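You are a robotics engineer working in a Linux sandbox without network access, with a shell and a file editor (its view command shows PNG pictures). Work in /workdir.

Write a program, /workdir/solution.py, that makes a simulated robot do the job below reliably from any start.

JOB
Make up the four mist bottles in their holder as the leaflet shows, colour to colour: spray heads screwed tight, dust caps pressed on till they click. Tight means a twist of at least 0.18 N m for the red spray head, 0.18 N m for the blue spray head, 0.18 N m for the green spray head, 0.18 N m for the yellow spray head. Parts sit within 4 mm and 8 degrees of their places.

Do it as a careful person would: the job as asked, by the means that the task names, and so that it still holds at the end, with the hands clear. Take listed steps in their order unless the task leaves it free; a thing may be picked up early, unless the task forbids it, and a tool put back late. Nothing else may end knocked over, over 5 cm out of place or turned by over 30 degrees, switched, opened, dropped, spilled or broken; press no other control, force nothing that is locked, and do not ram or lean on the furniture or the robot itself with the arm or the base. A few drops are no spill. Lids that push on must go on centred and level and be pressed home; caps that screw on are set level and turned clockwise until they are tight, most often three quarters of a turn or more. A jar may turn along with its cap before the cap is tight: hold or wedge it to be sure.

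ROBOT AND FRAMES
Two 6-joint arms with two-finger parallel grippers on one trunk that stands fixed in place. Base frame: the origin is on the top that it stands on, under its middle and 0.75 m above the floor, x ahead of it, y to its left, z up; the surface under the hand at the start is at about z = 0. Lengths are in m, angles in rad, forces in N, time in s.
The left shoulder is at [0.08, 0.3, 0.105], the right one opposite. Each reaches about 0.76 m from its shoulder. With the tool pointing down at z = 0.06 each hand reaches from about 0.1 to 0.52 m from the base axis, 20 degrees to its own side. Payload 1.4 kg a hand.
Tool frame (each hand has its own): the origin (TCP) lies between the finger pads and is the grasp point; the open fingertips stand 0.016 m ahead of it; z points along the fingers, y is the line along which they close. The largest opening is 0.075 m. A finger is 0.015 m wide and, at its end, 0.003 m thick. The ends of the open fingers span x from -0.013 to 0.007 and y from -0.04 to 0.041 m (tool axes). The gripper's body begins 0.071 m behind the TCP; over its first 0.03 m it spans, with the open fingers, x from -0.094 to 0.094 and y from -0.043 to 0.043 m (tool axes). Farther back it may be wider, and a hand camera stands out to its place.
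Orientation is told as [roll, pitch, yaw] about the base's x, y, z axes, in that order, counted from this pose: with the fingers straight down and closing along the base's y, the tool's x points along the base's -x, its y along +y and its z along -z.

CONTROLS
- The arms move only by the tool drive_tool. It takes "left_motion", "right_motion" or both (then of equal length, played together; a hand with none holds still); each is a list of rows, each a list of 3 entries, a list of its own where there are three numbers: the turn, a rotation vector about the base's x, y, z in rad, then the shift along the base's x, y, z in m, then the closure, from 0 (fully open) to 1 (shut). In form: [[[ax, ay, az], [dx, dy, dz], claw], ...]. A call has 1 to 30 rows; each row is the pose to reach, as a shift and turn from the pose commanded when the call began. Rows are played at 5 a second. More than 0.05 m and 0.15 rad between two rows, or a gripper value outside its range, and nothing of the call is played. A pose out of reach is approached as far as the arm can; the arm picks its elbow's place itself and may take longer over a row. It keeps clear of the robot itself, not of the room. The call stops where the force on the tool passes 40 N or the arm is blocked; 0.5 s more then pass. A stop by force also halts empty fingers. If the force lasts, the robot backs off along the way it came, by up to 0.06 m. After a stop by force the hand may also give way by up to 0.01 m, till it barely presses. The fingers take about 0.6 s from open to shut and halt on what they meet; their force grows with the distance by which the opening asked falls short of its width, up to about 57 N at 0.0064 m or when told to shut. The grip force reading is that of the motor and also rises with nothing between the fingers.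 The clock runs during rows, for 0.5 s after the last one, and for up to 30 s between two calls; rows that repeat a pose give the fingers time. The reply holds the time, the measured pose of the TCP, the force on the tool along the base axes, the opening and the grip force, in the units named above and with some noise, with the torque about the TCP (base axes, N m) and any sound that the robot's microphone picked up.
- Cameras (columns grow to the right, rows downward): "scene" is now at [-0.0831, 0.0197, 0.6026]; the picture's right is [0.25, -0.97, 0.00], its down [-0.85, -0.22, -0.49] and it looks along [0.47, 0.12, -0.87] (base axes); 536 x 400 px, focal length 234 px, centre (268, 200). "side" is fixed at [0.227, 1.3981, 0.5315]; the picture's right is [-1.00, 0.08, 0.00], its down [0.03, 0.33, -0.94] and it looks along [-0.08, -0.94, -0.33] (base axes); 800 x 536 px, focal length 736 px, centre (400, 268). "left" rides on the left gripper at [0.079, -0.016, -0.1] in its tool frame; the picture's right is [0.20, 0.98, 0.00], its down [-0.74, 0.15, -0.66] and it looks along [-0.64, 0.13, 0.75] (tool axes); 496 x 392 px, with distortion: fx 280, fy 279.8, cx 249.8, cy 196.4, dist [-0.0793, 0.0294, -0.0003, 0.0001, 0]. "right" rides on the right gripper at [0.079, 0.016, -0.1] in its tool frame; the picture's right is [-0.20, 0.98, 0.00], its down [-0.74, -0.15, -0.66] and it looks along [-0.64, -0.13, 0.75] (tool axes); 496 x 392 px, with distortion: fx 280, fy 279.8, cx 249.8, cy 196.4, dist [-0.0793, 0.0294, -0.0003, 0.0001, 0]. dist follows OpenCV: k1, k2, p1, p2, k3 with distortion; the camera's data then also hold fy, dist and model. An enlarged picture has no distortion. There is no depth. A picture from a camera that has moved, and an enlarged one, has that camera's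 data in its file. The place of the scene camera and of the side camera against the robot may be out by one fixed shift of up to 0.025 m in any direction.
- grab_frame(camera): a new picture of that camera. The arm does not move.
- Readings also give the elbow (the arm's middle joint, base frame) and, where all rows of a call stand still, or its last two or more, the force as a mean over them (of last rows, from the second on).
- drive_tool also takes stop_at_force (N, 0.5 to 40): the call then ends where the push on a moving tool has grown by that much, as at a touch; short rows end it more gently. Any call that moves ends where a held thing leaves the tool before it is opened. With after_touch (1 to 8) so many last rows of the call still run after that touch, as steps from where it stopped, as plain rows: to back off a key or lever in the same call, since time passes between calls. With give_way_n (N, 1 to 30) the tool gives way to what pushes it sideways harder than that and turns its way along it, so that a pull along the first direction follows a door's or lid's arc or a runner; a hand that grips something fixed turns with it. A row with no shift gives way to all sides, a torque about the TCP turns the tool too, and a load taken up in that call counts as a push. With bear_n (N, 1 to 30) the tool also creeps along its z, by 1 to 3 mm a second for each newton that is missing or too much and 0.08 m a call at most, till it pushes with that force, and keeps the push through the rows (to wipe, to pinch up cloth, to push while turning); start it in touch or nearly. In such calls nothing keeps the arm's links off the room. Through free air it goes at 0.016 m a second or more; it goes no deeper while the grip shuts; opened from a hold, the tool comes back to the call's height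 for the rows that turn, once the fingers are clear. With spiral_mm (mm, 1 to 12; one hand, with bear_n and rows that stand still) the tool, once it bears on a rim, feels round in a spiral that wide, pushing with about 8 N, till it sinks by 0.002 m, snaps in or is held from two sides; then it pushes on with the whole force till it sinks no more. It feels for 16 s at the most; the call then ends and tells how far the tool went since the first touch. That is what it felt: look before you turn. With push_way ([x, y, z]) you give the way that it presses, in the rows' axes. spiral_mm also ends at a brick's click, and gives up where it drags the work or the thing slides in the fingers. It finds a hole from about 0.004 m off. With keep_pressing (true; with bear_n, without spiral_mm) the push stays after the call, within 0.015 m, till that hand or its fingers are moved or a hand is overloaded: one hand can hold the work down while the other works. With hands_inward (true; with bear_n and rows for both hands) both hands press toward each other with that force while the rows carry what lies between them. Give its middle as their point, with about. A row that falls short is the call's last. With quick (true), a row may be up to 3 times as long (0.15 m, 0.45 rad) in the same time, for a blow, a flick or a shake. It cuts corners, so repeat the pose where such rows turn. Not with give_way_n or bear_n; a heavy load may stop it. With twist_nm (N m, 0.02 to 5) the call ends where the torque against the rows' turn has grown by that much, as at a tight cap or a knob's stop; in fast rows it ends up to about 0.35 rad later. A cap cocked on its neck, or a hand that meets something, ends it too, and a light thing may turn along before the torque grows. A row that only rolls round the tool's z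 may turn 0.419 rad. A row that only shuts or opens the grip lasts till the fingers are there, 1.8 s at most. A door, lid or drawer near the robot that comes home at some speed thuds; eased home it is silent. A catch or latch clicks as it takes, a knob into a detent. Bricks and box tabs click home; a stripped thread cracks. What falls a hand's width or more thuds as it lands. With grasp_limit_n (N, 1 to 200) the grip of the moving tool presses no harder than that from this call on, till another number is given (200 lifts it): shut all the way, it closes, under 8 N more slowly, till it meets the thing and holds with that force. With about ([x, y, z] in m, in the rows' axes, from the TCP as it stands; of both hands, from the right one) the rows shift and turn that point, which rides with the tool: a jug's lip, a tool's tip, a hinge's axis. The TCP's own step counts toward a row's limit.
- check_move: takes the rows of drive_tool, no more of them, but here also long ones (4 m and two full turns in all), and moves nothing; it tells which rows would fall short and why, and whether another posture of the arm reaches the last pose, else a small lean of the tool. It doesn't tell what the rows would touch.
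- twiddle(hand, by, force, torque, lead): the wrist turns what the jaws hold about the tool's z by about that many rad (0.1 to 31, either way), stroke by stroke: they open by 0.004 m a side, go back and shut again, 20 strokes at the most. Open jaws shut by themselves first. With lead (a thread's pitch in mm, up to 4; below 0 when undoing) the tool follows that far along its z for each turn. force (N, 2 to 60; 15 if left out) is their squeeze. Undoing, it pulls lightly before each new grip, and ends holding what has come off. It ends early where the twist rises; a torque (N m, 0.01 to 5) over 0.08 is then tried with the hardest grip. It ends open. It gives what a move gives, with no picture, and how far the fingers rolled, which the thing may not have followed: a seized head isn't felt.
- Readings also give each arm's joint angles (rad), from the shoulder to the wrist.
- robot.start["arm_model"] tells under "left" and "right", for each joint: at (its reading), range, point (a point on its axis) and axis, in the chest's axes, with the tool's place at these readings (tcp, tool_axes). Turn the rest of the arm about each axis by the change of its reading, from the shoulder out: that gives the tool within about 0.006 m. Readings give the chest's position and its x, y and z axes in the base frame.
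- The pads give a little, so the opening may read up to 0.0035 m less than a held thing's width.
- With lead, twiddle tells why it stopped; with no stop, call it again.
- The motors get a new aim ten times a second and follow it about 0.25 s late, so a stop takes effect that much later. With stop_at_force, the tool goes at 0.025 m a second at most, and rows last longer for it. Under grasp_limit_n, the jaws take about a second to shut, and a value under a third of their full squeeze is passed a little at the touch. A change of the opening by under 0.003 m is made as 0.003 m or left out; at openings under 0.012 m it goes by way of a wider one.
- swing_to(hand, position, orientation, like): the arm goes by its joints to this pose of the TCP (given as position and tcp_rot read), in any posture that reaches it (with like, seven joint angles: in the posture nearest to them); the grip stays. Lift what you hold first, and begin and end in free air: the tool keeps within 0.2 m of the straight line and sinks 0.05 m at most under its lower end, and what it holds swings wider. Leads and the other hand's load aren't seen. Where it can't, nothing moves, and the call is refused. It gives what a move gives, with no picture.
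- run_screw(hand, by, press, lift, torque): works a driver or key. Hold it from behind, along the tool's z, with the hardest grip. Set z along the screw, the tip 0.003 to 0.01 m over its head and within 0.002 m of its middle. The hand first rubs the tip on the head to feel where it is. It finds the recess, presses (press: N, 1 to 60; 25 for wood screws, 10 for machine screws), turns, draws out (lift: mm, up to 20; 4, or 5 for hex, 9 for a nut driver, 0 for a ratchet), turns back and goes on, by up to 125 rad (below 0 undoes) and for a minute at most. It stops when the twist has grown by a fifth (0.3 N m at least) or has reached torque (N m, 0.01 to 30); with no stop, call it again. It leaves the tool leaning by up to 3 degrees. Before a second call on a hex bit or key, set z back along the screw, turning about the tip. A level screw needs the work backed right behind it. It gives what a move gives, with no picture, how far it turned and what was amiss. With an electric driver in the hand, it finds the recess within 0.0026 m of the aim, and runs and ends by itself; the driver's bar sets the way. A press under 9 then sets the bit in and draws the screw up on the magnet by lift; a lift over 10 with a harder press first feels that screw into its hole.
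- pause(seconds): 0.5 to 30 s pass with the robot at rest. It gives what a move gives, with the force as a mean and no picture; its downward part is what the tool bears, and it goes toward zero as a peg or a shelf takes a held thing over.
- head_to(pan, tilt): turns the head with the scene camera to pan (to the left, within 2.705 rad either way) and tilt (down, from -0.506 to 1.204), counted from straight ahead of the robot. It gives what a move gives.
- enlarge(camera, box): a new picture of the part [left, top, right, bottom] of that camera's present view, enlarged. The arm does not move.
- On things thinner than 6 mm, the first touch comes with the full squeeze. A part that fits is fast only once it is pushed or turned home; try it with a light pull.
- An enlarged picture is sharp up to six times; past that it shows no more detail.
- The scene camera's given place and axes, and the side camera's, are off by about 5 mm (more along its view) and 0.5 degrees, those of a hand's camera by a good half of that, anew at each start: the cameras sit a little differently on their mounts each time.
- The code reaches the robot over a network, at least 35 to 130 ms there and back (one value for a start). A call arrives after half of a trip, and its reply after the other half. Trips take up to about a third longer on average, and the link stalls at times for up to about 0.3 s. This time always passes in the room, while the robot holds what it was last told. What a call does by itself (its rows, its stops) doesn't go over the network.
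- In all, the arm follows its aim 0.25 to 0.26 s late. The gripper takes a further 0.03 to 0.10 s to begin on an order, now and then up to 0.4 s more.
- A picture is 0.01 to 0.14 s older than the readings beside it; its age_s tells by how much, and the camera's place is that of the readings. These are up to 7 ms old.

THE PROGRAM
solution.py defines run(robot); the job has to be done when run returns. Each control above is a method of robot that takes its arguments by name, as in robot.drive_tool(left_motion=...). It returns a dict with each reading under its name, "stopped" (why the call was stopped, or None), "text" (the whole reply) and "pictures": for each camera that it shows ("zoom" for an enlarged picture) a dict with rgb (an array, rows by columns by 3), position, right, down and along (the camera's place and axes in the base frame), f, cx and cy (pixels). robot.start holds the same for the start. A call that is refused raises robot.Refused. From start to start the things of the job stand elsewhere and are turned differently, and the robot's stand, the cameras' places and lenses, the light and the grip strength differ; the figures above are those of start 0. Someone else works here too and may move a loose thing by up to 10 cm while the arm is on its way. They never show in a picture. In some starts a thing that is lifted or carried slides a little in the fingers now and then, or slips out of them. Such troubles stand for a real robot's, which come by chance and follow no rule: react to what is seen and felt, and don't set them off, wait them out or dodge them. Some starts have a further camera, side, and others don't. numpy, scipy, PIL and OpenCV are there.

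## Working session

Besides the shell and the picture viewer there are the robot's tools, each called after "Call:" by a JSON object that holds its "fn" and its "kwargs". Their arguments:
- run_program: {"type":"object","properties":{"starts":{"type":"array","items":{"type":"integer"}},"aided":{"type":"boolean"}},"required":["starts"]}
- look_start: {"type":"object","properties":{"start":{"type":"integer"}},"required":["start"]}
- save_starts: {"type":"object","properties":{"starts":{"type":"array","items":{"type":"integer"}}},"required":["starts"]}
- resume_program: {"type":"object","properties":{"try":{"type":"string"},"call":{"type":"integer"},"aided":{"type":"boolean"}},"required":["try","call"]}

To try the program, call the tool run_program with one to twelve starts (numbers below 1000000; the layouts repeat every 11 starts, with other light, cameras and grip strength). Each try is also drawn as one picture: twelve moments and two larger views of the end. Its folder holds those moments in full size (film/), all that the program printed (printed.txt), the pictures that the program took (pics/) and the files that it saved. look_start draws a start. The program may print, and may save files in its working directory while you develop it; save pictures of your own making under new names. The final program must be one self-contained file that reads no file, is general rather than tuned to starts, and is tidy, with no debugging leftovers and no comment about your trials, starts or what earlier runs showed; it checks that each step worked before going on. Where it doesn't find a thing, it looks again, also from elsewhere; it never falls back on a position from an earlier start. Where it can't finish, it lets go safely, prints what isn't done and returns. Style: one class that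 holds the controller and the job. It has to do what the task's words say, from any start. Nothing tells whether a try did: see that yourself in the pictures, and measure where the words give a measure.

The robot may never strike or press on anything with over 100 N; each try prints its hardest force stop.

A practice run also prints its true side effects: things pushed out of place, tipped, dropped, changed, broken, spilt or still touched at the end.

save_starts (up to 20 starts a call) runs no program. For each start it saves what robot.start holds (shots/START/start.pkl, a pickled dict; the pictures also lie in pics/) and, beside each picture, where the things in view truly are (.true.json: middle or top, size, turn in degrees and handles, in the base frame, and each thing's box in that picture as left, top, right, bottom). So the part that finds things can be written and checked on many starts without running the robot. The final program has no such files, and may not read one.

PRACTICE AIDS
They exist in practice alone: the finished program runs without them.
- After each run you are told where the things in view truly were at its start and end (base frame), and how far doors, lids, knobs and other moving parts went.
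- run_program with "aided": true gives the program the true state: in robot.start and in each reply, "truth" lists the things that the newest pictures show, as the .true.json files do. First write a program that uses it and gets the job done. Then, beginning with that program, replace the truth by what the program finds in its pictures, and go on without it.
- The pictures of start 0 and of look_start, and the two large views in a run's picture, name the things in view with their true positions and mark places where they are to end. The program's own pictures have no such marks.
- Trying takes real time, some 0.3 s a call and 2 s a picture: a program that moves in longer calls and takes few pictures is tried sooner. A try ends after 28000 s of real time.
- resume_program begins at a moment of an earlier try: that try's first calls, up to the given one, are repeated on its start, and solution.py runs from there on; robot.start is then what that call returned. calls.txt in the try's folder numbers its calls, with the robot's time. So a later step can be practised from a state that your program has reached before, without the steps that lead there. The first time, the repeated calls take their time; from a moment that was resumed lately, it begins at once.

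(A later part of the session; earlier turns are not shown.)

```bash
cd /workdir; wc -l src/*.py; cat src/h_ops.py
```

```text
    88 src/a2_const.py
   263 src/a_head.py
   135 src/b2_plan.py
   356 src/b_vision.py
   172 src/c_est.py
   276 src/d_see.py
   220 src/e_plan.py
    99 src/f_move.py
   125 src/g_job.py
   403 src/h_ops.py
     4 src/y_run.py
   190 src/z_log.py
  2331 total

    # ------------------------------------------------------------ handling parts

    def lose(self, thing):
        """Forgets where a thing is; one that has left the jaws is taken to have fallen straight down."""
        if thing.parent in self.arms:
            thing.parent.held = None
            landings = [(parent, local) for parent, local in ((thing.support, thing.seat), thing.origin)
                        if parent and self.misfit(thing, self.frame(parent) @ local)[0] < 0.008]
            if landings:
                self.put(thing, *landings[0], PLAY)
            else:
                self.put(thing, None, laid_down(thing.kind, self.frame(thing)), on_table(0.01, 0.2))
        thing.known = thing.done = False

    def is_there(self, thing):
        """Tells whether the scene camera shows a thing where it was, or at least does not gainsay that."""
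        thing.known, thing.missed = True, False
        thing.known = thing in self.look("scene", [thing], self.bounds(thing)) or not thing.missed
        return thing.known

    def find(self, thing):
        """Seeks a thing that was not where it should be: first where it stood, then everywhere."""
        for arm in self.arms:
            self.park(arm)
        thing.known = thing.parent is not None
        for stand in (self.holder, self.rack):
            if not self.is_there(stand):
                self.find_moved(stand)
        if not (thing.known and self.is_there(thing)):
            self.hunt([thing], self.frame(thing)[:3, 3])
        if not thing.known:
            thing.tries += 2
            raise RuntimeError(f"the {thing.name} was not found")

    def find_moved(self, stand):
        """Seeks the holder or the rack anew and keeps it the same way round."""
        before, sense = self.frame(stand), stand.sense
        self.find_stands([stand])
        if not stand.known:
            self.put(stand, None, before, on_table(0.005, 0.05))
        if stand.local[:3, 0] @ before[:3, 0] < 0:
            self.flip(stand)
        stand.sense = sense

    def watch(self, arm, wanted, points, sure=lambda: True, wide=False):
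        """Looks with a hand's camera, then from elsewhere, until the wanted things are seen well enough.

        A wide look only checks that none of them is missing from where it should show.
        """
        unseen, other = list(wanted), self.other(arm)
        for thing in wanted:
            thing.missed = False
        for camera in (arm.name, "scene", other.name):
            if camera != other.name or self.take_view(other, points.mean(0), owners=wanted):
                sought = [thing for thing in wanted if thing in unseen or thing is arm.held]
                seen = self.look(camera, sought, None if wide and camera == arm.name else points)
                unseen = [thing for thing in unseen if thing not in seen]
                if sure() and not any(thing.missed or not wide for thing in unseen):
                    break
        if wide:
            self.park(other)
        for thing in unseen:
            if thing.missed:
                if thing is not arm.held:
                    self.lose(thing)
                raise RuntimeError(f"the {thing.name} is not where it should be")

    def line_up(self, arm, aim, wanted, points, sure=lambda: True):
        """Looks and corrects until the hand is where aim() wants it."""
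        for _ in range(3):
            self.settle(arm, aim())
            self.watch(arm, wanted, points, sure)
            if np.linalg.norm(between(self.frame(arm), aim())[:3]) < 0.0025 and sure():
                break
        self.park(self.other(arm))
        self.settle(arm, aim())

    def holds(self, arm, way):
        return way.widths[0] - 0.004 < arm.gap < way.widths[1] + 0.003

    def check_grip(self, arm):
        if not self.holds(arm, arm.held.way):
            raise RuntimeError(f"the {arm.held.name} has slipped")

    def goal(self, part):
        return self.frame(part.support) @ part.seat

    def misfit(self, thing, goal):
        """How far a thing is off a pose: sideways, upward, and in the lean of its axis."""
        frame = self.frame(thing)
        off = (frame - goal)[:3] @ np.r_[thing.form.middle, 1]
        return math.hypot(*off[:2]), off[2], angle_between(frame[:3, 2], goal[:3, 2])

    def is_seated(self, part):
        aside, above, lean = self.misfit(part, self.goal(part))
        highest = 0.006 if part.kind in ("head", "cap") else 0.0035
        return self.is_fast(part) or (part.parent is part.support and aside < 0.004 and -0.013 < above < highest
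                                      and lean < STYLES[part.kind].lean)

    def pick_up(self, part):
        if part.kind == "cap" and part.parent is None:
            self.make_out_ends(part, 2)
        arm, part.way, grip = self.plan_pick(part, self.goal(part))
        planned, way = self.frame(part), part.way
        off = self.standoff(arm, planned @ grip, part)
        self.set_jaws(arm, way.opening)
        self.reach(arm, pose(off) @ planned @ grip)
        self.watch(arm, [part], self.bounds(part), wide=True)
        change = between(planned, self.frame(part))
        if np.linalg.norm(change[:3]) > 0.012 or np.linalg.norm(change[3:]) > 0.25:
            return
        gripped = carry(self.frame(part), way.centred.mean(0) + np.outer((-0.02, 0.02), Z))
        self.line_up(arm, lambda: pose(0.03 * unit(off)) @ self.frame(part) @ grip, [part], gripped)
        self.settle(arm, self.frame(part) @ grip)
        self.set_jaws(arm, 0, way.force)
        if not self.holds(arm, way):
            self.loosen(part, self.leeway(part))
            raise RuntimeError(f"the jaws missed the {part.name}")
        if part.parent:
            self.loosen(part.parent, 0.2 * self.leeway(part.parent))
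        self.take_hold(arm, part)
        arm.retreat = pose(way.lift * Z) @ self.frame(arm)
        self.withdraw(arm)
        self.check_grip(arm)
        self.loosen(part, 0.4 * SLIP)
        self.look(arm.name, [part], self.bounds(part))

    def take_hold(self, arm, part):
        """The flat jaws have brought the part to the middle between them."""
        part.origin = part.parent, part.local
        self.hand_over(part, arm)
        arm.held, offsets = part, part.way.centred @ part.local[:3, :3].T
        self.loosen(part, [0.001, 0.003, 0.001, 0.05, 0.02, 0.05 if len(offsets) > 1 else 0.3])
        rows = np.array([lever(offset)[1] for offset in offsets]) @ self.selector(part.slot)
        self.observe(rows, -(part.local[:3, 3] + offsets)[:, 1], np.full(len(rows), 0.0003 if len(rows) > 1 else 0.002))

    def deliver(self, part):
        """Puts a held part in its place, or on the table where another grip can take it on."""
        arm = part.parent
        spin, merit = self.plan_place(arm, self.goal(part)) if part.way is STYLES[part.kind] else (None, 0)
        if merit < 0.1 or part.tries % 3 == 2:
            rest = self.plan_rest(arm, self.goal(part))
            if rest.merit > (merit + 0.05 if merit < 0.1 else 0.1):
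                if part.tries % 3 == 2:
                    part.tries, part.sense = part.tries + 1, 0.0
                return self.lay_aside(arm, rest.frame)
        if merit <= 0:
            raise RuntimeError(f"the {part.name} cannot be brought to its place")
        return self.put_down(arm, part.support, part.seat @ spin)

    def lay_aside(self, arm, rest):
        thing = arm.held
        spin, merit = self.plan_place(arm, rest)
        if merit <= 0:
            raise RuntimeError(f"the {thing.name} cannot be put down")
        self.reach(arm, pose(thing.way.lift * Z) @ rest @ spin @ inverse(thing.local))
        for height in (0.02, 0.001):
            self.loosen(thing, 0.3 * SLIP)
            self.look(arm.name, [thing])
            self.settle(arm, pose(height * Z) @ rest @ spin @ inverse(thing.local), rounds=3)
        self.release(arm, None, laid_down(thing.kind, self.frame(thing)), on_table(0.003, 0.06))

    def put_down(self, arm, support, seat):
        """Lowers the held part onto its seat; where it catches on the rim, it is twisted, then lifted and tried again."""
        part, way = arm.held, arm.held.way
        rim = way.entry[0] - 0.008

        def aim(height, angle=0.0):
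            return pose(height * Z) @ self.frame(support) @ seat @ turn(2, angle) @ inverse(part.local)

        def line_up(height):
            opening = carry(self.goal(part), np.outer((rim - 0.025, rim + 0.035), Z))
            self.line_up(arm, lambda: aim(height), [part, support], opening,
                         lambda: self.doubt(part, support, rim - height) < way.sure)

        def is_within(height):
            self.loosen(part, 0.3 * SLIP)
            self.look(arm.name, [part])
            aside, above, lean = self.misfit(part, self.goal(part))
            return aside < 0.006 and above < height and lean < way.lean

        self.reach(arm, aim(way.lift))
        self.check_grip(arm)
        self.loosen(part, 0.4 * SLIP)
        self.watch(arm, [part, support], self.bounds(part, support), wide=True)
        for height in way.entry[:-1]:
            line_up(height)
        for attempt in range(4):
            if attempt:
                self.slide(arm, aim(way.entry[-1] + 0.004), touching=True)
                self.check_grip(arm)
            line_up(way.entry[-1])
            self.slide(arm, aim(way.drop), 0.3)
            if self.misfit(part, self.goal(part))[1] < way.slack + 0.003:
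                self.settle(arm, aim(way.drop), rounds=2)
            if is_within(way.snug):
                break
            if self.twist(arm, np.array([aim(way.drop, angle) for angle in WIGGLE])) and is_within(way.snug):
                break
        else:
            if not is_within(way.slack):
                raise RuntimeError(f"the {part.name} does not go onto its seat")
        self.release(arm, support, seat, 0.4 * PLAY)

    def twist(self, arm, tools):
        """Wiggles a part that rests close over its seat through those tool poses that are free."""
        part = arm.held
        tools = tools[self.ease(arm, tools, arm.gap, self.world(arm), 0.001) > 0]
        if len(tools) < 3 or self.misfit(part, self.goal(part))[1] > part.way.slack + 0.002:
            return False
        self.move(arm, solve_joints(arm.base, tools), 0.4, touching=True)
        return True

    def release(self, arm, parent, local, sigmas):
        """Opens the jaws, draws back, and makes sure that the thing has stayed."""
        thing = arm.held
        self.set_jaws(arm, thing.way.opening)
        arm.held = None
        arm.retreat = pose(self.standoff(arm, self.frame(arm), thing)) @ self.frame(arm)
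        self.put(thing, parent, local, sigmas)
        if parent:
            self.loosen(self.holder, 0.2 * SHOVE)
        self.withdraw(arm)
        self.watch(arm, [thing], self.bounds(thing))

    # ------------------------------------------------------------ screwing and pressing

    def stroke(self, arm, head, grip, angles, push):
        """Grips a head, turns it while pressing the bottle down, lets go and turns back.

        Gives why the turn was stopped, if it was, and the angle that it reached.
        """
        way, hard = STYLES["screw"], push > LIGHT_PUSH
        self.line_up(arm, lambda: pose(self.frame(head)[:3, 3]) @ turn(2, angles[0]) @ grip, [head, head.support],
                     carry(self.frame(head), np.outer((-0.03, 0.04), Z)))
        self.set_jaws(arm, 0, 200 if hard else 25)
        if not self.holds(arm, way):
            raise RuntimeError(f"the jaws missed the {head.name}")
        sinks = np.minimum((angles[0] - angles) / math.tau * PITCH, max(head.local[2, 3] - HEAD_HOME, 0))
        tools = pose(self.frame(head)[:3, 3] - np.outer(sinks, Z)) @ turn(2, angles) @ grip
        postures = self.pushing(arm, tools, push)
        twist = np.clip(0.01 * push, *TIGHT) if hard else 0.15
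        stopped = (self.follow(arm, postures[:1], 0.4, touching=True)
                   or self.follow(arm, postures[1:], 0.5 if hard else 0.9, touching=True, twist_nm=float(twist)))
        if not stopped:
            self.move(arm, solve_joints(arm.base, tools[-1:]), 0.6, touching=True)
        reached = np.linalg.norm(tools[:, :3, :3] - self.frame(arm)[:3, :3], axis=(1, 2)).argmin()
        self.set_jaws(arm, way.opening)
        head.local = pose(-sinks[reached] * Z) @ head.local
        self.loosen(head, [0.0004, 0.0004, 0.001, 0.01, 0.01, 0])
        self.loosen(head.support, [0.0008, 0.0008, 0.0002, 0.008, 0.008, 0])
        self.loosen(self.holder, np.array([0.001, 0.001, 0, 0, 0, 0.006]) * (1 + hard))
        self.move(arm, solve_joints(arm.base, tools[reached::-1]))
        return stopped, angles[0] - angles[reached]

    def screw(self, head):
        """Turns a head down, and on until it has twice stopped the hand with the full twist."""
        way = STYLES["screw"]
        arm, grip, angles = self.plan_strokes(head)
        self.set_jaws(arm, way.opening)
        self.reach(arm, pose(self.frame(head)[:3, 3]) @ turn(2, angles[0]) @ grip @ pose(-way.back * Z))
        self.watch(arm, [head, head.support], self.bounds(head, head.support), wide=True)
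        stops, stopped, turned, push = 0, None, 0.0, HARD_PUSH
        for _ in range(10 + math.ceil(30 / np.ptp(angles))):
            hard = bool(stopped) or head.local[2, 3] < HEAD_HOME + 0.0005 or turned > 19
            stopped, angle = self.stroke(arm, head, grip, angles[:10] if hard else angles, push if hard else LIGHT_PUSH)
            if hard and stopped and "torque" not in stopped:
                push *= 0.9
            if push < 0.65 * HARD_PUSH:
                arm.barred.append(self.true_joints(arm))
                break
            tight = bool(hard and stopped and "torque" in stopped and head.local[2, 3] < HEAD_HOME + 0.004)
            stops, turned = stops + tight, turned + angle
            if tight and stops > 1 and angle < 0.6:
                self.put(head, head.support, pose(HEAD_HOME * Z), HOME_PLAY)
                return self.withdraw(arm)
        raise RuntimeError(f"the {head.name} does not get tight")

    def press(self, cap):
        """Presses a cap with the shut fingertips until it clicks."""
        way = STYLES["press"]
        arm, grip = self.plan_press(cap)

        def aim(height):
            return pose(self.frame(cap)[:3, 3] + height * Z) @ grip

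        self.set_jaws(arm, 0)
        self.reach(arm, aim(way.lift))
        for force in (20, 27):
            snaps = self.snaps
            self.line_up(arm, lambda: aim(0.008), [cap], self.bounds(cap))
            self.settle(arm, aim(0.0015))
            if not self.follow(arm, self.pushing(arm, aim(-0.001)[None], force), 0.25, touching=True):
                self.move(arm, solve_joints(arm.base, aim(0.003)[None]), 0.5, touching=True)
            self.loosen(cap, [0.0005, 0.0005, 0.002, 0.03, 0.03, 0])
            self.loosen(self.holder, 0.2 * SHOVE)
            if self.snaps > snaps:
                self.put(cap, cap.support, pose(CAP_HOME * Z), HOME_PLAY)
                return self.withdraw(arm)
        self.withdraw(arm)
        self.watch(arm, [cap, cap.support], self.bounds(cap, cap.support))
        if cap.local[2, 3] > CAP_HOME + 0.0007:
            raise RuntimeError(f"the {cap.name} does not click")
        return None

    # ------------------------------------------------------------ the job

    def attend(self, part):
        """Does whatever a part needs next until it is in its place and fast."""
        for _ in range(10):
            if not part.known or not part.support.known:
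                self.find(part.support if part.known else part)
            elif part.support is not self.holder and not part.support.done:
                return self.let_go(part.parent) if part.parent in self.arms else None
            elif part.parent in self.arms:
                self.deliver(part)
            elif not self.is_seated(part):
                self.pick_up(part)
            else:
                if part.kind == "head":
                    self.screw(part)
                elif part.kind == "cap":
                    self.press(part)
                part.done = True
                return None
        raise RuntimeError(f"the {part.name} does not get to its place")

    def next_part(self):
        """The part in a hand, else the least tried one of the earliest step that is left."""
        waiting = [next(((stage, part) for stage, part in enumerate(stack) if not part.done), None) for stack in self.stacks]
        waiting = [(stage, part) for stage, part in filter(None, waiting) if part.tries < PATIENCE]
        held = [arm.held for arm in self.arms if arm.held]
        return next(iter(held), None) or min(waiting, key=lambda each: (each[0], each[1].tries), default=(0, None))[1]

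    def recover(self):
        """Frees the hands after something went wrong."""
        self.note(self.robot.pause(seconds=0.5))
        for arm in self.arms:
            if arm.held and not self.holds(arm, arm.held.way):
                self.lose(arm.held)
            if not arm.held and arm.claw == 1:
                self.set_jaws(arm, min(arm.gap + 0.018, 0.075))
            self.withdraw(arm)
            if arm.held and arm.held.tries >= PATIENCE:
                self.let_go(arm)

    def let_go(self, arm):
        """Puts what a hand holds on the table."""
        for _ in range(3):
            with contextlib.suppress(*self.troubles):
                rest = self.plan_rest(arm) if arm.held else None
                if rest and rest.merit > 0:
                    self.lay_aside(arm, rest.frame)
        if arm.held:
            with contextlib.suppress(*self.troubles):
                lowered = pose(-self.bounds(arm.held)[:, 2].min() * Z) @ self.frame(arm)
                self.follow(arm, solve_joints(arm.base, lowered[None]), stop_at_force=8)
            self.lose(arm.held)
            self.set_jaws(arm, 0.075)

    def inspect(self):
        """With the hands clear, makes sure that what was done still holds."""
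        for arm in self.arms:
            self.park(arm)
        for bottle, _, head, cap in self.stacks:
            shown = [part for part in (bottle, head, cap) if part.done]
            for part in shown:
                part.missed = False
            seen = self.look("scene", shown, self.bounds(*shown)) if shown else []
            for part in shown:
                part.done = self.is_seated(part)
                if part.missed and part not in seen:
                    self.lose(part)

    def work(self):
        for _ in range(2):
            while part := self.next_part():
                if part.kind == "tube" and part.parent is self.rack:
                    self.share_out_tubes()
                    part = self.next_part()
                try:
                    self.attend(part)
                except self.troubles:
                    part.tries += 1
                    with contextlib.suppress(*self.troubles):
                        self.recover()
            self.inspect()
            if not self.next_part():
                break

    def run(self):
        try:
            self.get_ready()
            self.work()
        except self.troubles as trouble:
            print("Stopped:", trouble)
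        for step, arm in itertools.product((self.let_go, self.park), self.arms):
            with contextlib.suppress(*self.troubles):
                step(arm)
        left = [f"{part.name} of the {colour} bottle" for colour, stack in zip(COLOURS, self.stacks)
                for part in stack if not part.done]
        print("Not done: " + ", ".join(left) if left else "All four bottles are made up.")
```

```bash
cd /workdir; cat src/a2_const.py src/d_see.py
```

```text
PALM = shape([block((-0.094, 0.008), (-0.046, 0.046), (-0.09, -0.071), step=0.018)]
             + lathe([(-140, 32, -90, 32), (-200, 40, -140, 40)], step=0.02, centre=(-0.044, 0, 0)))
HAND_CAMERAS = {side: shape([block((0.074, 0.1), (-0.018 * side - 0.013, -0.018 * side + 0.013), (-0.122, -0.096)),
                             solid(list(itertools.product((-0.02,), (-0.008, 0.008), (-0.15, -0.13)))
                                   + list(itertools.product((0.078,), (-0.018 * side - 0.005, -0.018 * side + 0.005),
                                                            (-0.122, -0.11))), step=0.015)])
                for side in (-1, 1)}
LIMBS = ((0, shape(lathe([(-105, 50, 42, 50)], step=0.03))),
         (1, shape([block((-0.035, 0.035), (-0.042, 0.042), (-0.035, 0.3), step=0.03)])),
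         (2, shape([block((-0.095, 0.02), (-0.04, 0.04), (-0.02, 0.06), step=0.03),
                    block((-0.095, -0.025), (-0.038, 0.038), (0.06, 0.28), step=0.03)])),
         (3, shape([block((-0.05, 0.035), (-0.04, 0.04), (-0.03, 0.05), step=0.02),
                    block((-0.093, 0.04), (-0.031, 0.031), (0.043, 0.105), step=0.015)])))
FIXTURES = ([(shape(lathe([(0, 46, 70, 46)])), pose()),
             (shape([block((-0.025, 0.025), (-0.022, 0.022), (0, 0.43))]), pose(0.05 * Z) @ turn(1, -0.29))]
            + [(shape([block((-0.036, 0.036), (-0.1, 0.1), (0, 0.006))]), pose((0.06, y, 0))) for y in (-0.3, 0.3)])


FOOT = shape([block((-0.043, 0.043), (-0.108, 0.108), (-0.105, -0.028))])    # an arm's base, with a margin
OUT_OF_BOUNDS = shape([block((-1, 1.2), (-1.2, 1.2), (-0.2, -0.002), step=1),
                       block((-0.17, -0.02), (-0.07, 0.09), (0.42, 0.7), step=1)])    # the table and the head
# The robot may refuse to take a hand this close to its trunk, its mast and the other arm's base.
SHUNNED = {side: [(None, shape(lathe([(0, 56, 80, 56)])), pose()), (None, FOOT, pose((0.06, -0.3 * side, 0.105))),
                  (None, shape([block((-0.034, 0.034), (-0.031, 0.031), (0, 0.43), step=1)]), FIXTURES[1][1])]
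           for side in (-1, 1)}
EASEL = turn(0, math.radians(-30))
BACKDROP = shape([block((-0.2, 0.2), (0.06, 0.22), (0, 0.1), step=1),
                  block((-1.2, 1.2), (0.22, 0.3), (0, 0.45), step=1)])    # the leaflet's stand and the wall
SPOTS = np.array(list(itertools.product(np.arange(-0.06, 0.66, 0.04), np.arange(-0.84, 0.85, 0.04), [0.015])))


def arm_shapes(side, gap):
    """An arm's shapes from the fingers back, as (link, shape, frame in that link)."""
    return ([(6, FINGERS[each], pose(each * gap / 2 * Y)) for each in (-1, 1)]
            + [(6, PALM, pose()), (6, HAND_CAMERAS[side], pose())]
            + [(link, form, pose()) for link, form in LIMBS[::-1]])


NAMES = {"bottle": "mist bottle", "tube": "dip tube", "head": "spray head", "cap": "dust cap",
         "holder": "bottle holder", "rack": "tube rack", "leaflet": "leaflet", "jaws": "jaws"}
DRIFT = np.array([0.003, 0.003, 0.003, 0.004, 0.004, 0.004])    # joint errors that change with the posture
SAG = (0, 0.003, 0.005, 0.005, 0.015, 0.005)    # rad of unread bending for each N m
WELL_READ = ((0.14, 0, 0), (0.36, 0, 0), (0.24, 0, 0.1), (0.24, -0.15, -0.05), (0.24, 0.15, -0.05))    # from a shoulder
FIT_FLOOR = np.array([0.0002] * 3 + [0.004] * 3)    # no single fit is trusted beyond this

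# The ways in which each kind of thing can rest on the table, with its coloured middle over the origin.
LYING = turn(1, math.pi / 2)
RESTS = {"bottle": (pose((-0.072, 0, 0.023)) @ LYING, pose()),
         "tube": (pose((-0.1, 0, 0.002)) @ turn(1, math.radians(85.8)),),
         "head": (pose((-0.017, 0, 0.0189)) @ turn(1, math.radians(105.8)), pose()),
         "cap": (pose((-0.015, 0, 0.0116)) @ LYING, pose()),
         "holder": (pose(),), "rack": (pose(),), "leaflet": (EASEL,)}
MIDDLES = {"bottle": 0.072, "tube": 0.1, "head": 0.018, "cap": 0.015}
# These look alike either way round.
FLIPS = {"cap": pose(0.03 * Z) @ turn(0, math.pi), "holder": turn(2, math.pi), "rack": turn(2, math.pi)}
# The ways, counted from its seat, in which a head can hang on a neck and a bottle can lean in a hole.
TIPPED = {kind: [pose(), *(turn(2, angle) @ tip @ turn(2, -angle) for tip in tips for angle in np.arange(10) * math.tau / 10)]
          for kind, tips in (("head", [pose((0.0013, 0, 0.006)) @ turn(1, 0.58)]),
                             ("bottle", [pose(0.031 * Z) @ turn(1, lean) @ pose((0.02 * lean - 0.031) * Z)
                                         for lean in (0.13, 0.28)]))}
LABEL = shape(lathe([(42, 23, 102, 23)]))
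GOOD_FIT = {"head": 0.62, "cap": 0.62, "holder": 0.68, "bottle": 0.55, "rack": 0.66, "tube": 0.55, "leaflet": 0.5}


# Standard errors by which a thing may have moved unnoticed: in the jaws, on the table, on another thing.
SLIP = np.array([0.003, 0.0003, 0.003, 0.012, 0.1, 0.012])
SHOVE = np.array([0.005, 0.005, 0.0008, 0.015, 0.015, 0.12])
PLAY = np.array([0.002, 0.002, 0.003, 0.05, 0.05, 0.01])
HOME_PLAY = np.array([0.0002, 0.0002, 0.0005, 0.004, 0.004, 0.001])    # of a part that is screwed or pressed home


def on_table(place, yaw):
    """Standard errors of a thing that rests on the table."""
    return np.array([place, place, 0.0004, 0.008, 0.008, yaw])


def is_upright(frame):
    return abs(frame[2, 2]) > 0.7


def laid_down(kind, frame):
    """The rest pose on the table that is nearest to a frame."""
    if kind not in MIDDLES:
        return pose(frame[:3, 3] * (1, 1, 0)) @ turn(2, heading(frame[:3, 0])) @ RESTS[kind][0]
    middle = pose((frame[:3, 3] + MIDDLES[kind] * frame[:3, 2]) * (1, 1, 0))
    if is_upright(frame) and kind != "tube":
        return middle @ (FLIPS[kind] if frame[2, 2] < 0 and kind in FLIPS else pose())
    return middle @ turn(2, heading(frame[:3, 2])) @ RESTS[kind][0]
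    # ------------------------------------------------------------ seeing

    def as_view(self, camera, picture):
        arm = next((arm for arm in self.arms if arm.name == camera), None)
        rgb = picture["rgb"].astype(np.float32) * self.gains[camera].astype(np.float32)
        rough = rgb.mean(2) - cv2.blur(rgb.mean(2), (5, 5))
        view = Record(name=camera, arm=arm, rgb=rgb, f=picture["f"], given=camera_pose(picture), layers={},
                      centre=np.array([picture["cx"], picture["cy"]]) - 0.5,
                      grain=np.array([5, 4, 1.2]) + np.median(abs(rough)))
        view.pose = self.locate_camera(view)[0]
        return view

    def shoot(self, camera, points=None, margin=0.012):
        """A picture of a camera's whole view, or enlarged round some points."""
        lens = self.lenses[camera]
        size = np.array(lens.rgb.shape[1::-1])
        half = middle = size / 2
        if points is not None:
            lens.pose = self.locate_camera(lens)[0]
            around = points[:, None] + margin * np.vstack([lens.pose[:3, :2].T, -lens.pose[:3, :2].T])
            pixels = project(lens, around.reshape(-1, 3)).clip(0, size)
            half = size * np.clip((np.ptp(pixels, axis=0) / size).max(), 1 / 6, 1) / 2
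            middle = np.clip((pixels.min(0) + pixels.max(0)) / 2, half, size - half)
        box = [round(float(edge)) for edge in np.r_[middle - half, middle + half]]
        return self.as_view(camera, self.robot.enlarge(camera=camera, box=box)["pictures"]["zoom"])

    def turn_head(self, pan, tilt):
        self.note(self.robot.head_to(pan=float(pan), tilt=float(np.clip(tilt, 0, 1.2))))
        self.lenses["scene"] = self.shoot("scene")
        return self.lenses["scene"]

    def face(self, points):
        """Turns the head to some points unless they are well in view."""
        lens = self.lenses["scene"]
        if not in_frame(lens, project(lens, points), 50).all():
            sight = points.mean(0) - lens.pose[:3, 3]
            self.turn_head(np.clip(heading(sight), -1.3, 1.3), math.atan2(-sight[2], math.hypot(*sight[:2])))

    def bounds(self, *things):
        return np.vstack([carry(self.frame(thing), thing.form.corners) for thing in things])

    def bodies(self, parked=False):
        """All that is known to stand in the room, the robot too, as (owner, shape, frame)."""
        result = [(thing, thing.form, self.frame(thing)) for thing in self.things if thing.known]
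        if self.leaflet.known:
            result.append((self.leaflet, BACKDROP, self.frame(self.leaflet) @ inverse(EASEL)))
        for arm in self.arms:
            frames = link_frames(arm.base, PARK if parked else self.true_joints(arm))
            result += [(arm, form, frames[link] @ offset) for link, form, offset in arm_shapes(arm.side, arm.gap)]
        return result + [(None, form, frame) for form, frame in FIXTURES]

    def screens(self, view, owner, middle, radius):
        """Planes of the solids, other than the owner's, that may hide a ball from the camera."""
        eye, found = view.pose[:3, 3], [np.zeros((0, FACETS + 2, 4))]
        for other, form, frame in self.bodies():
            centre = frame[:3] @ np.r_[form.middle, 1] - eye
            share = np.clip(centre @ (middle - eye) / np.sum((middle - eye) ** 2), 0, 1)
            near = np.linalg.norm(centre - share * (middle - eye)) < form.radius + radius
            if near and not (owner is not None and other is owner):
                found.append(form.planes @ inverse(frame))
        return np.concatenate(found)

    def measure(self, view, thing):
        """Fits a thing in a view without believing it yet."""
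        camera, located = self.locate_camera(view), self.locate(thing)
        view.pose = camera[0]
        middle = located[0][:3] @ np.r_[thing.form.middle, 1]
        sight = middle - view.pose[:3, 3]
        field = math.atan2(math.hypot(*view.rgb.shape[:2]) / 2, view.f)
        axis = view.pose[:3, :3] @ np.r_[np.array(view.rgb.shape[1::-1]) / 2 - view.centre, view.f]
        if angle_between(sight, axis) > 1.3 * field + math.asin(min(1, thing.form.radius / np.linalg.norm(sight))):
            return None
        rows, doubt = self.relative(located, camera)
        screens = self.screens(view, thing.parent if thing is self.jaws else thing, middle, thing.form.radius)
        result = fit(view, thing.form, thing.colour, located[0], doubt + np.diag(FIT_FLOOR ** 2), screens)
        if result:
            result.rows, result.screens = rows, screens
        return result

    def believe(self, result):
        self.correct(result.rows, result.information, result.evidence)

    def convincing(self, thing, result, stricter=0.0):
        return (result is not None and result.quality > GOOD_FIT[thing.kind] + stricter
                and result.surprise < 25 and result.good.sum() > 12)

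    def is_fast(self, part):
        """Tells whether a part cannot move on its support: it is finished, or a head that has been screwed part way."""
        if part.kind == "head" and part.parent is part.support and part.local[2, 3] < part.seat[2, 3] - 0.002:
            return True
        return part.done and part.kind != "bottle"

    def leeway(self, thing):
        return SLIP if thing.parent in self.arms else 0 * PLAY if self.is_fast(thing) else PLAY if thing.parent else SHOVE

    def see(self, view, wanted=()):
        """Corrects the filter with every known thing that shows, the clear ones first, and gives those things.

        A wanted thing that is not where it should be is sought farther and farther off.
        """
        known = [thing for kind in GOOD_FIT for thing in self.things if thing.known and thing.kind == kind != "leaflet"]
        seen = []

        def sweep(stricter=0.0):
            for each in known:
                self.spot(view, each, seen, stricter)

        sweep(0.2)
        for part in known[::-1]:
            if part.kind in TIPPED and part.parent is part.support and part not in seen and not self.is_fast(part):
                self.check_tipped(view, part, 0.8 if part in wanted else 0.6)
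        sweep()
        for widen, thing in itertools.product((1, 3), sorted(wanted, key=lambda each: each.parent in self.arms)):
            if thing.known and self.spot(view, thing, seen, 0.04 * widen, widen):
                sweep()
        return seen

    def spot(self, view, thing, seen, stricter, widen=0):
        """Adds a thing to those seen if it fits, allowing for some leeway in all that carries it and is not seen."""
        if thing in seen:
            return False
        before, carrier = self.covariance.copy(), thing
        while carrier and carrier not in seen + self.arms:
            self.loosen(carrier, widen * self.leeway(carrier))
            carrier = carrier.parent
        result = self.measure(view, thing)
        if not self.convincing(thing, result, stricter):
            self.covariance = before
            if result and len(result.edges) > 25 and not stricter:
                thing.missed |= not self.convincing(thing, result, -0.12)
            return False
        self.believe(result)
        self.tell_ends(view, thing, result)
        seen.append(thing)
        return True

    def check_tipped(self, view, part, enough):
        """Where a seated part fits poorly and another pose on its seat fits much better, takes that."""
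        result = self.measure(view, part)
        if result is None or len(result.edges) < 25 or result.quality > enough:
            return
        best, kept = max(result.quality + 0.1, 0.75), (part.local, self.covariance.copy(), part.done)
        spin, sigmas = turn(2, heading(part.local[:3, 0])), np.repeat((0.00075, 0.05), 3) * (1 + (part.kind == "head"))
        for tip in TIPPED[part.kind]:
            self.put(part, part.parent, part.seat @ tip @ spin, sigmas)
            result = self.measure(view, part)
            if self.convincing(part, result) and result.good.sum() > 20 and result.quality > best:
                upright = angle_between(result.frame[:3, 2], Z) < STYLES[part.kind].lean
                best, kept = result.quality, (part.local, self.covariance.copy(), part.done and upright)
        part.local, self.covariance, part.done = kept

    def tell_ends(self, view, thing, result):
        """Gathers the evidence on which way round a loose cap or the holder lies."""
        if thing.kind in HINTS and thing.parent in [None] + self.arms and thing.sense < 3:
            thing.sense += HINTS[thing.kind](view, result.frame, result.screens)
            if thing.sense < 0:
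                self.flip(thing)

    def doubt(self, thing, reference, height=0.0):
        """The standard error, sideways, of a point on a thing's axis against another thing."""
        frame, rows = self.locate(thing)
        point = frame @ pose(height * Z), lever(height * frame[:3, 2]) @ rows
        return math.sqrt(np.trace(self.relative(point, self.locate(reference))[1][:2, :2]))

    # ------------------------------------------------------------ finding

    def distance(self, point):
        """From the nearer shoulder."""
        return min(np.linalg.norm(point - arm.base[:3, 3]) for arm in self.arms)

    def adopt(self, view, thing, frame, result):
        """Takes a thing to rest on the table as fitted, starting from that frame."""
        self.put(thing, None, frame, np.full(6, 0.1) if thing is self.leaflet else on_table(0.1, 1))
        result.rows = self.relative(self.locate(thing), self.locate_camera(view))[0]
        self.believe(result)
        thing.sense = 0.0

    def find_large(self, thing, views):
        """Seeks the leaflet, the holder or the rack by its pattern, and makes sure from nearer."""
        guesses = []
        for view in views:
            view.pose = self.locate_camera(view)[0]
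            for match, frame in scan(view, PATTERNS[thing.kind], RESTS[thing.kind][0], CELLS[thing.kind]):
                for shift in (-0.048, 0, 0.048) if thing is self.rack else (0,):
                    self.put(thing, None, frame @ pose(shift * X), on_table(0.008, 0.05))
                    result = self.measure(view, thing)
                    if result and result.good.sum() > 20 and (thing is not self.leaflet or frame[0, 1] > 0.4):
                        guesses.append((match * result.quality, laid_down(thing.kind, result.frame)))
        for _, frame in sorted(guesses, key=lambda guess: -guess[0])[:4]:
            self.put(thing, None, frame, on_table(0.008, 0.03) + (0, 0, 0.002, 0, 0, 0))
            self.face(self.bounds(thing))
            view = self.shoot("scene", self.bounds(thing), 0.03)
            result = self.measure(view, thing)
            if self.convincing(thing, result):
                self.adopt(view, thing, frame, result)
                self.tell_ends(view, thing, result)
                return
        thing.known = False

    def strays(self, view, colour):
        """The patches of a colour that no known part explains and that may be a part on the table."""
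        view.pose = self.locate_camera(view)[0]
        for patch in blobs(view, colour, 5):
            explained = np.zeros(len(patch), bool)
            for thing in self.things:
                if thing.known and thing.colour == colour:
                    border = 2 + 0.004 * view.f / np.linalg.norm(self.frame(thing)[:3, 3] - view.pose[:3, 3])
                    explained |= silhouette(view, thing.form, self.frame(thing), border)[tuple(patch.astype(int).T[::-1])]
            patch, spots = patch[~explained], []
            for height in (0.014, 0.07) if explained.mean() < 0.7 else ():
                spot = on_level(view, patch.mean(0), height)[0]
                scale = view.f / ((spot - view.pose[:3, 3]) @ view.pose[:3, 2])
                if 0.0001 < len(patch) / scale ** 2 < 0.005 and self.distance(spot) < 0.74 and spot[0] > -0.12:
                    spots += [spot] * int(unhidden(view, spot[None] + 0.008 * Z, self.screens(view, None, spot, 0))[0])
            if spots:
                yield patch, np.array(spots)

    def identify(self, view, colour, patch):
        """Tries every loose part of a colour, in every way that it can rest, on a patch."""
        tries, middle = [], on_level(view, patch.mean(0), 0.04)[0]
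        for thing in self.things:
            if thing.colour != colour or thing.known and thing.parent is not None:
                continue
            screens = self.screens(view, thing, middle, 0.12)
            doubt = np.diag(on_table(0.014 if thing.kind == "bottle" else 0.003, 0.17) ** 2 + FIT_FLOOR ** 2)
            doubt[2, 2] += 0.002 ** 2
            for rest, rise in itertools.product(RESTS[thing.kind], (0, -0.024, 0.024)):
                if rise and not (thing.kind == "bottle" and is_upright(rest)):
                    continue
                spot = on_level(view, patch.mean(0), rest[2] @ (0, 0, MIDDLES[thing.kind] + rise, 1))[0] * (1, 1, 0)
                yaws = [0] if is_upright(rest) else np.arange(0, math.pi if thing.kind == "cap" else math.tau, 0.449)
                for frame in pose(spot) @ turn(2, np.array(yaws)) @ rest:
                    result = fit(view, thing.form, colour, frame, doubt, screens)
                    if self.convincing(thing, result):
                        result.screens = screens
                        score = result.quality * coverage(view, thing.kind, colour, result, patch, screens)
                        tries.append((score, thing, frame, result))
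        score, thing, frame, result = max(tries, key=lambda each: each[0], default=(0, None, None, None))
        if score > (thing.score + 0.1 if thing and thing.known else 0.5):
            thing.score = score
            self.adopt(view, thing, frame, result)
            self.tell_ends(view, thing, result)

    def search_tube(self, view, tube):
        """Tries a tube, either way round, on the thin bright lines that show on the open table."""
        view.pose = self.locate_camera(view)[0]
        covered = np.any([silhouette(view, form, frame, 2) for _, form, frame in self.bodies()], axis=0)
        for line in streaks(view, covered):
            close, tries = self.shoot(view.name, line[None, :3, 3], 0.1), []
            for yaw, shift in itertools.product((0, math.pi), (0.015, 0.03, 0.045, 0.06)):
                self.put(tube, None, line @ turn(2, yaw) @ pose(shift * X) @ RESTS["tube"][0], on_table(0.004, 0.04))
                tries.append((self.measure(close, tube), tube.local))
            tries = [(result, frame) for result, frame in tries if self.convincing(tube, result, 0.2)]
            if tries:
                result, frame = max(tries, key=lambda each: each[0].good.sum())
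                return self.adopt(close, tube, frame, result)
        tube.known = False
        return None

    def missing(self, colour):
        return [thing for thing in self.things if thing.colour == colour and not thing.known]

    def search(self, view):
        """Looks closely at the stray patches in a camera's present view while their colour is missing."""
        for tube in self.tubes:
            if not tube.known:
                self.search_tube(view, tube)
        for colour in COLOURS:
            for _, spots in self.strays(view, colour) if self.missing(colour) else ():
                close = self.shoot(view.name, spots, 0.085)
                for patch, _ in self.strays(close, colour):
                    if self.missing(colour) and in_frame(close, patch, 8).all():
                        self.identify(close, colour, patch)
                if not self.missing(colour):
                    break
```

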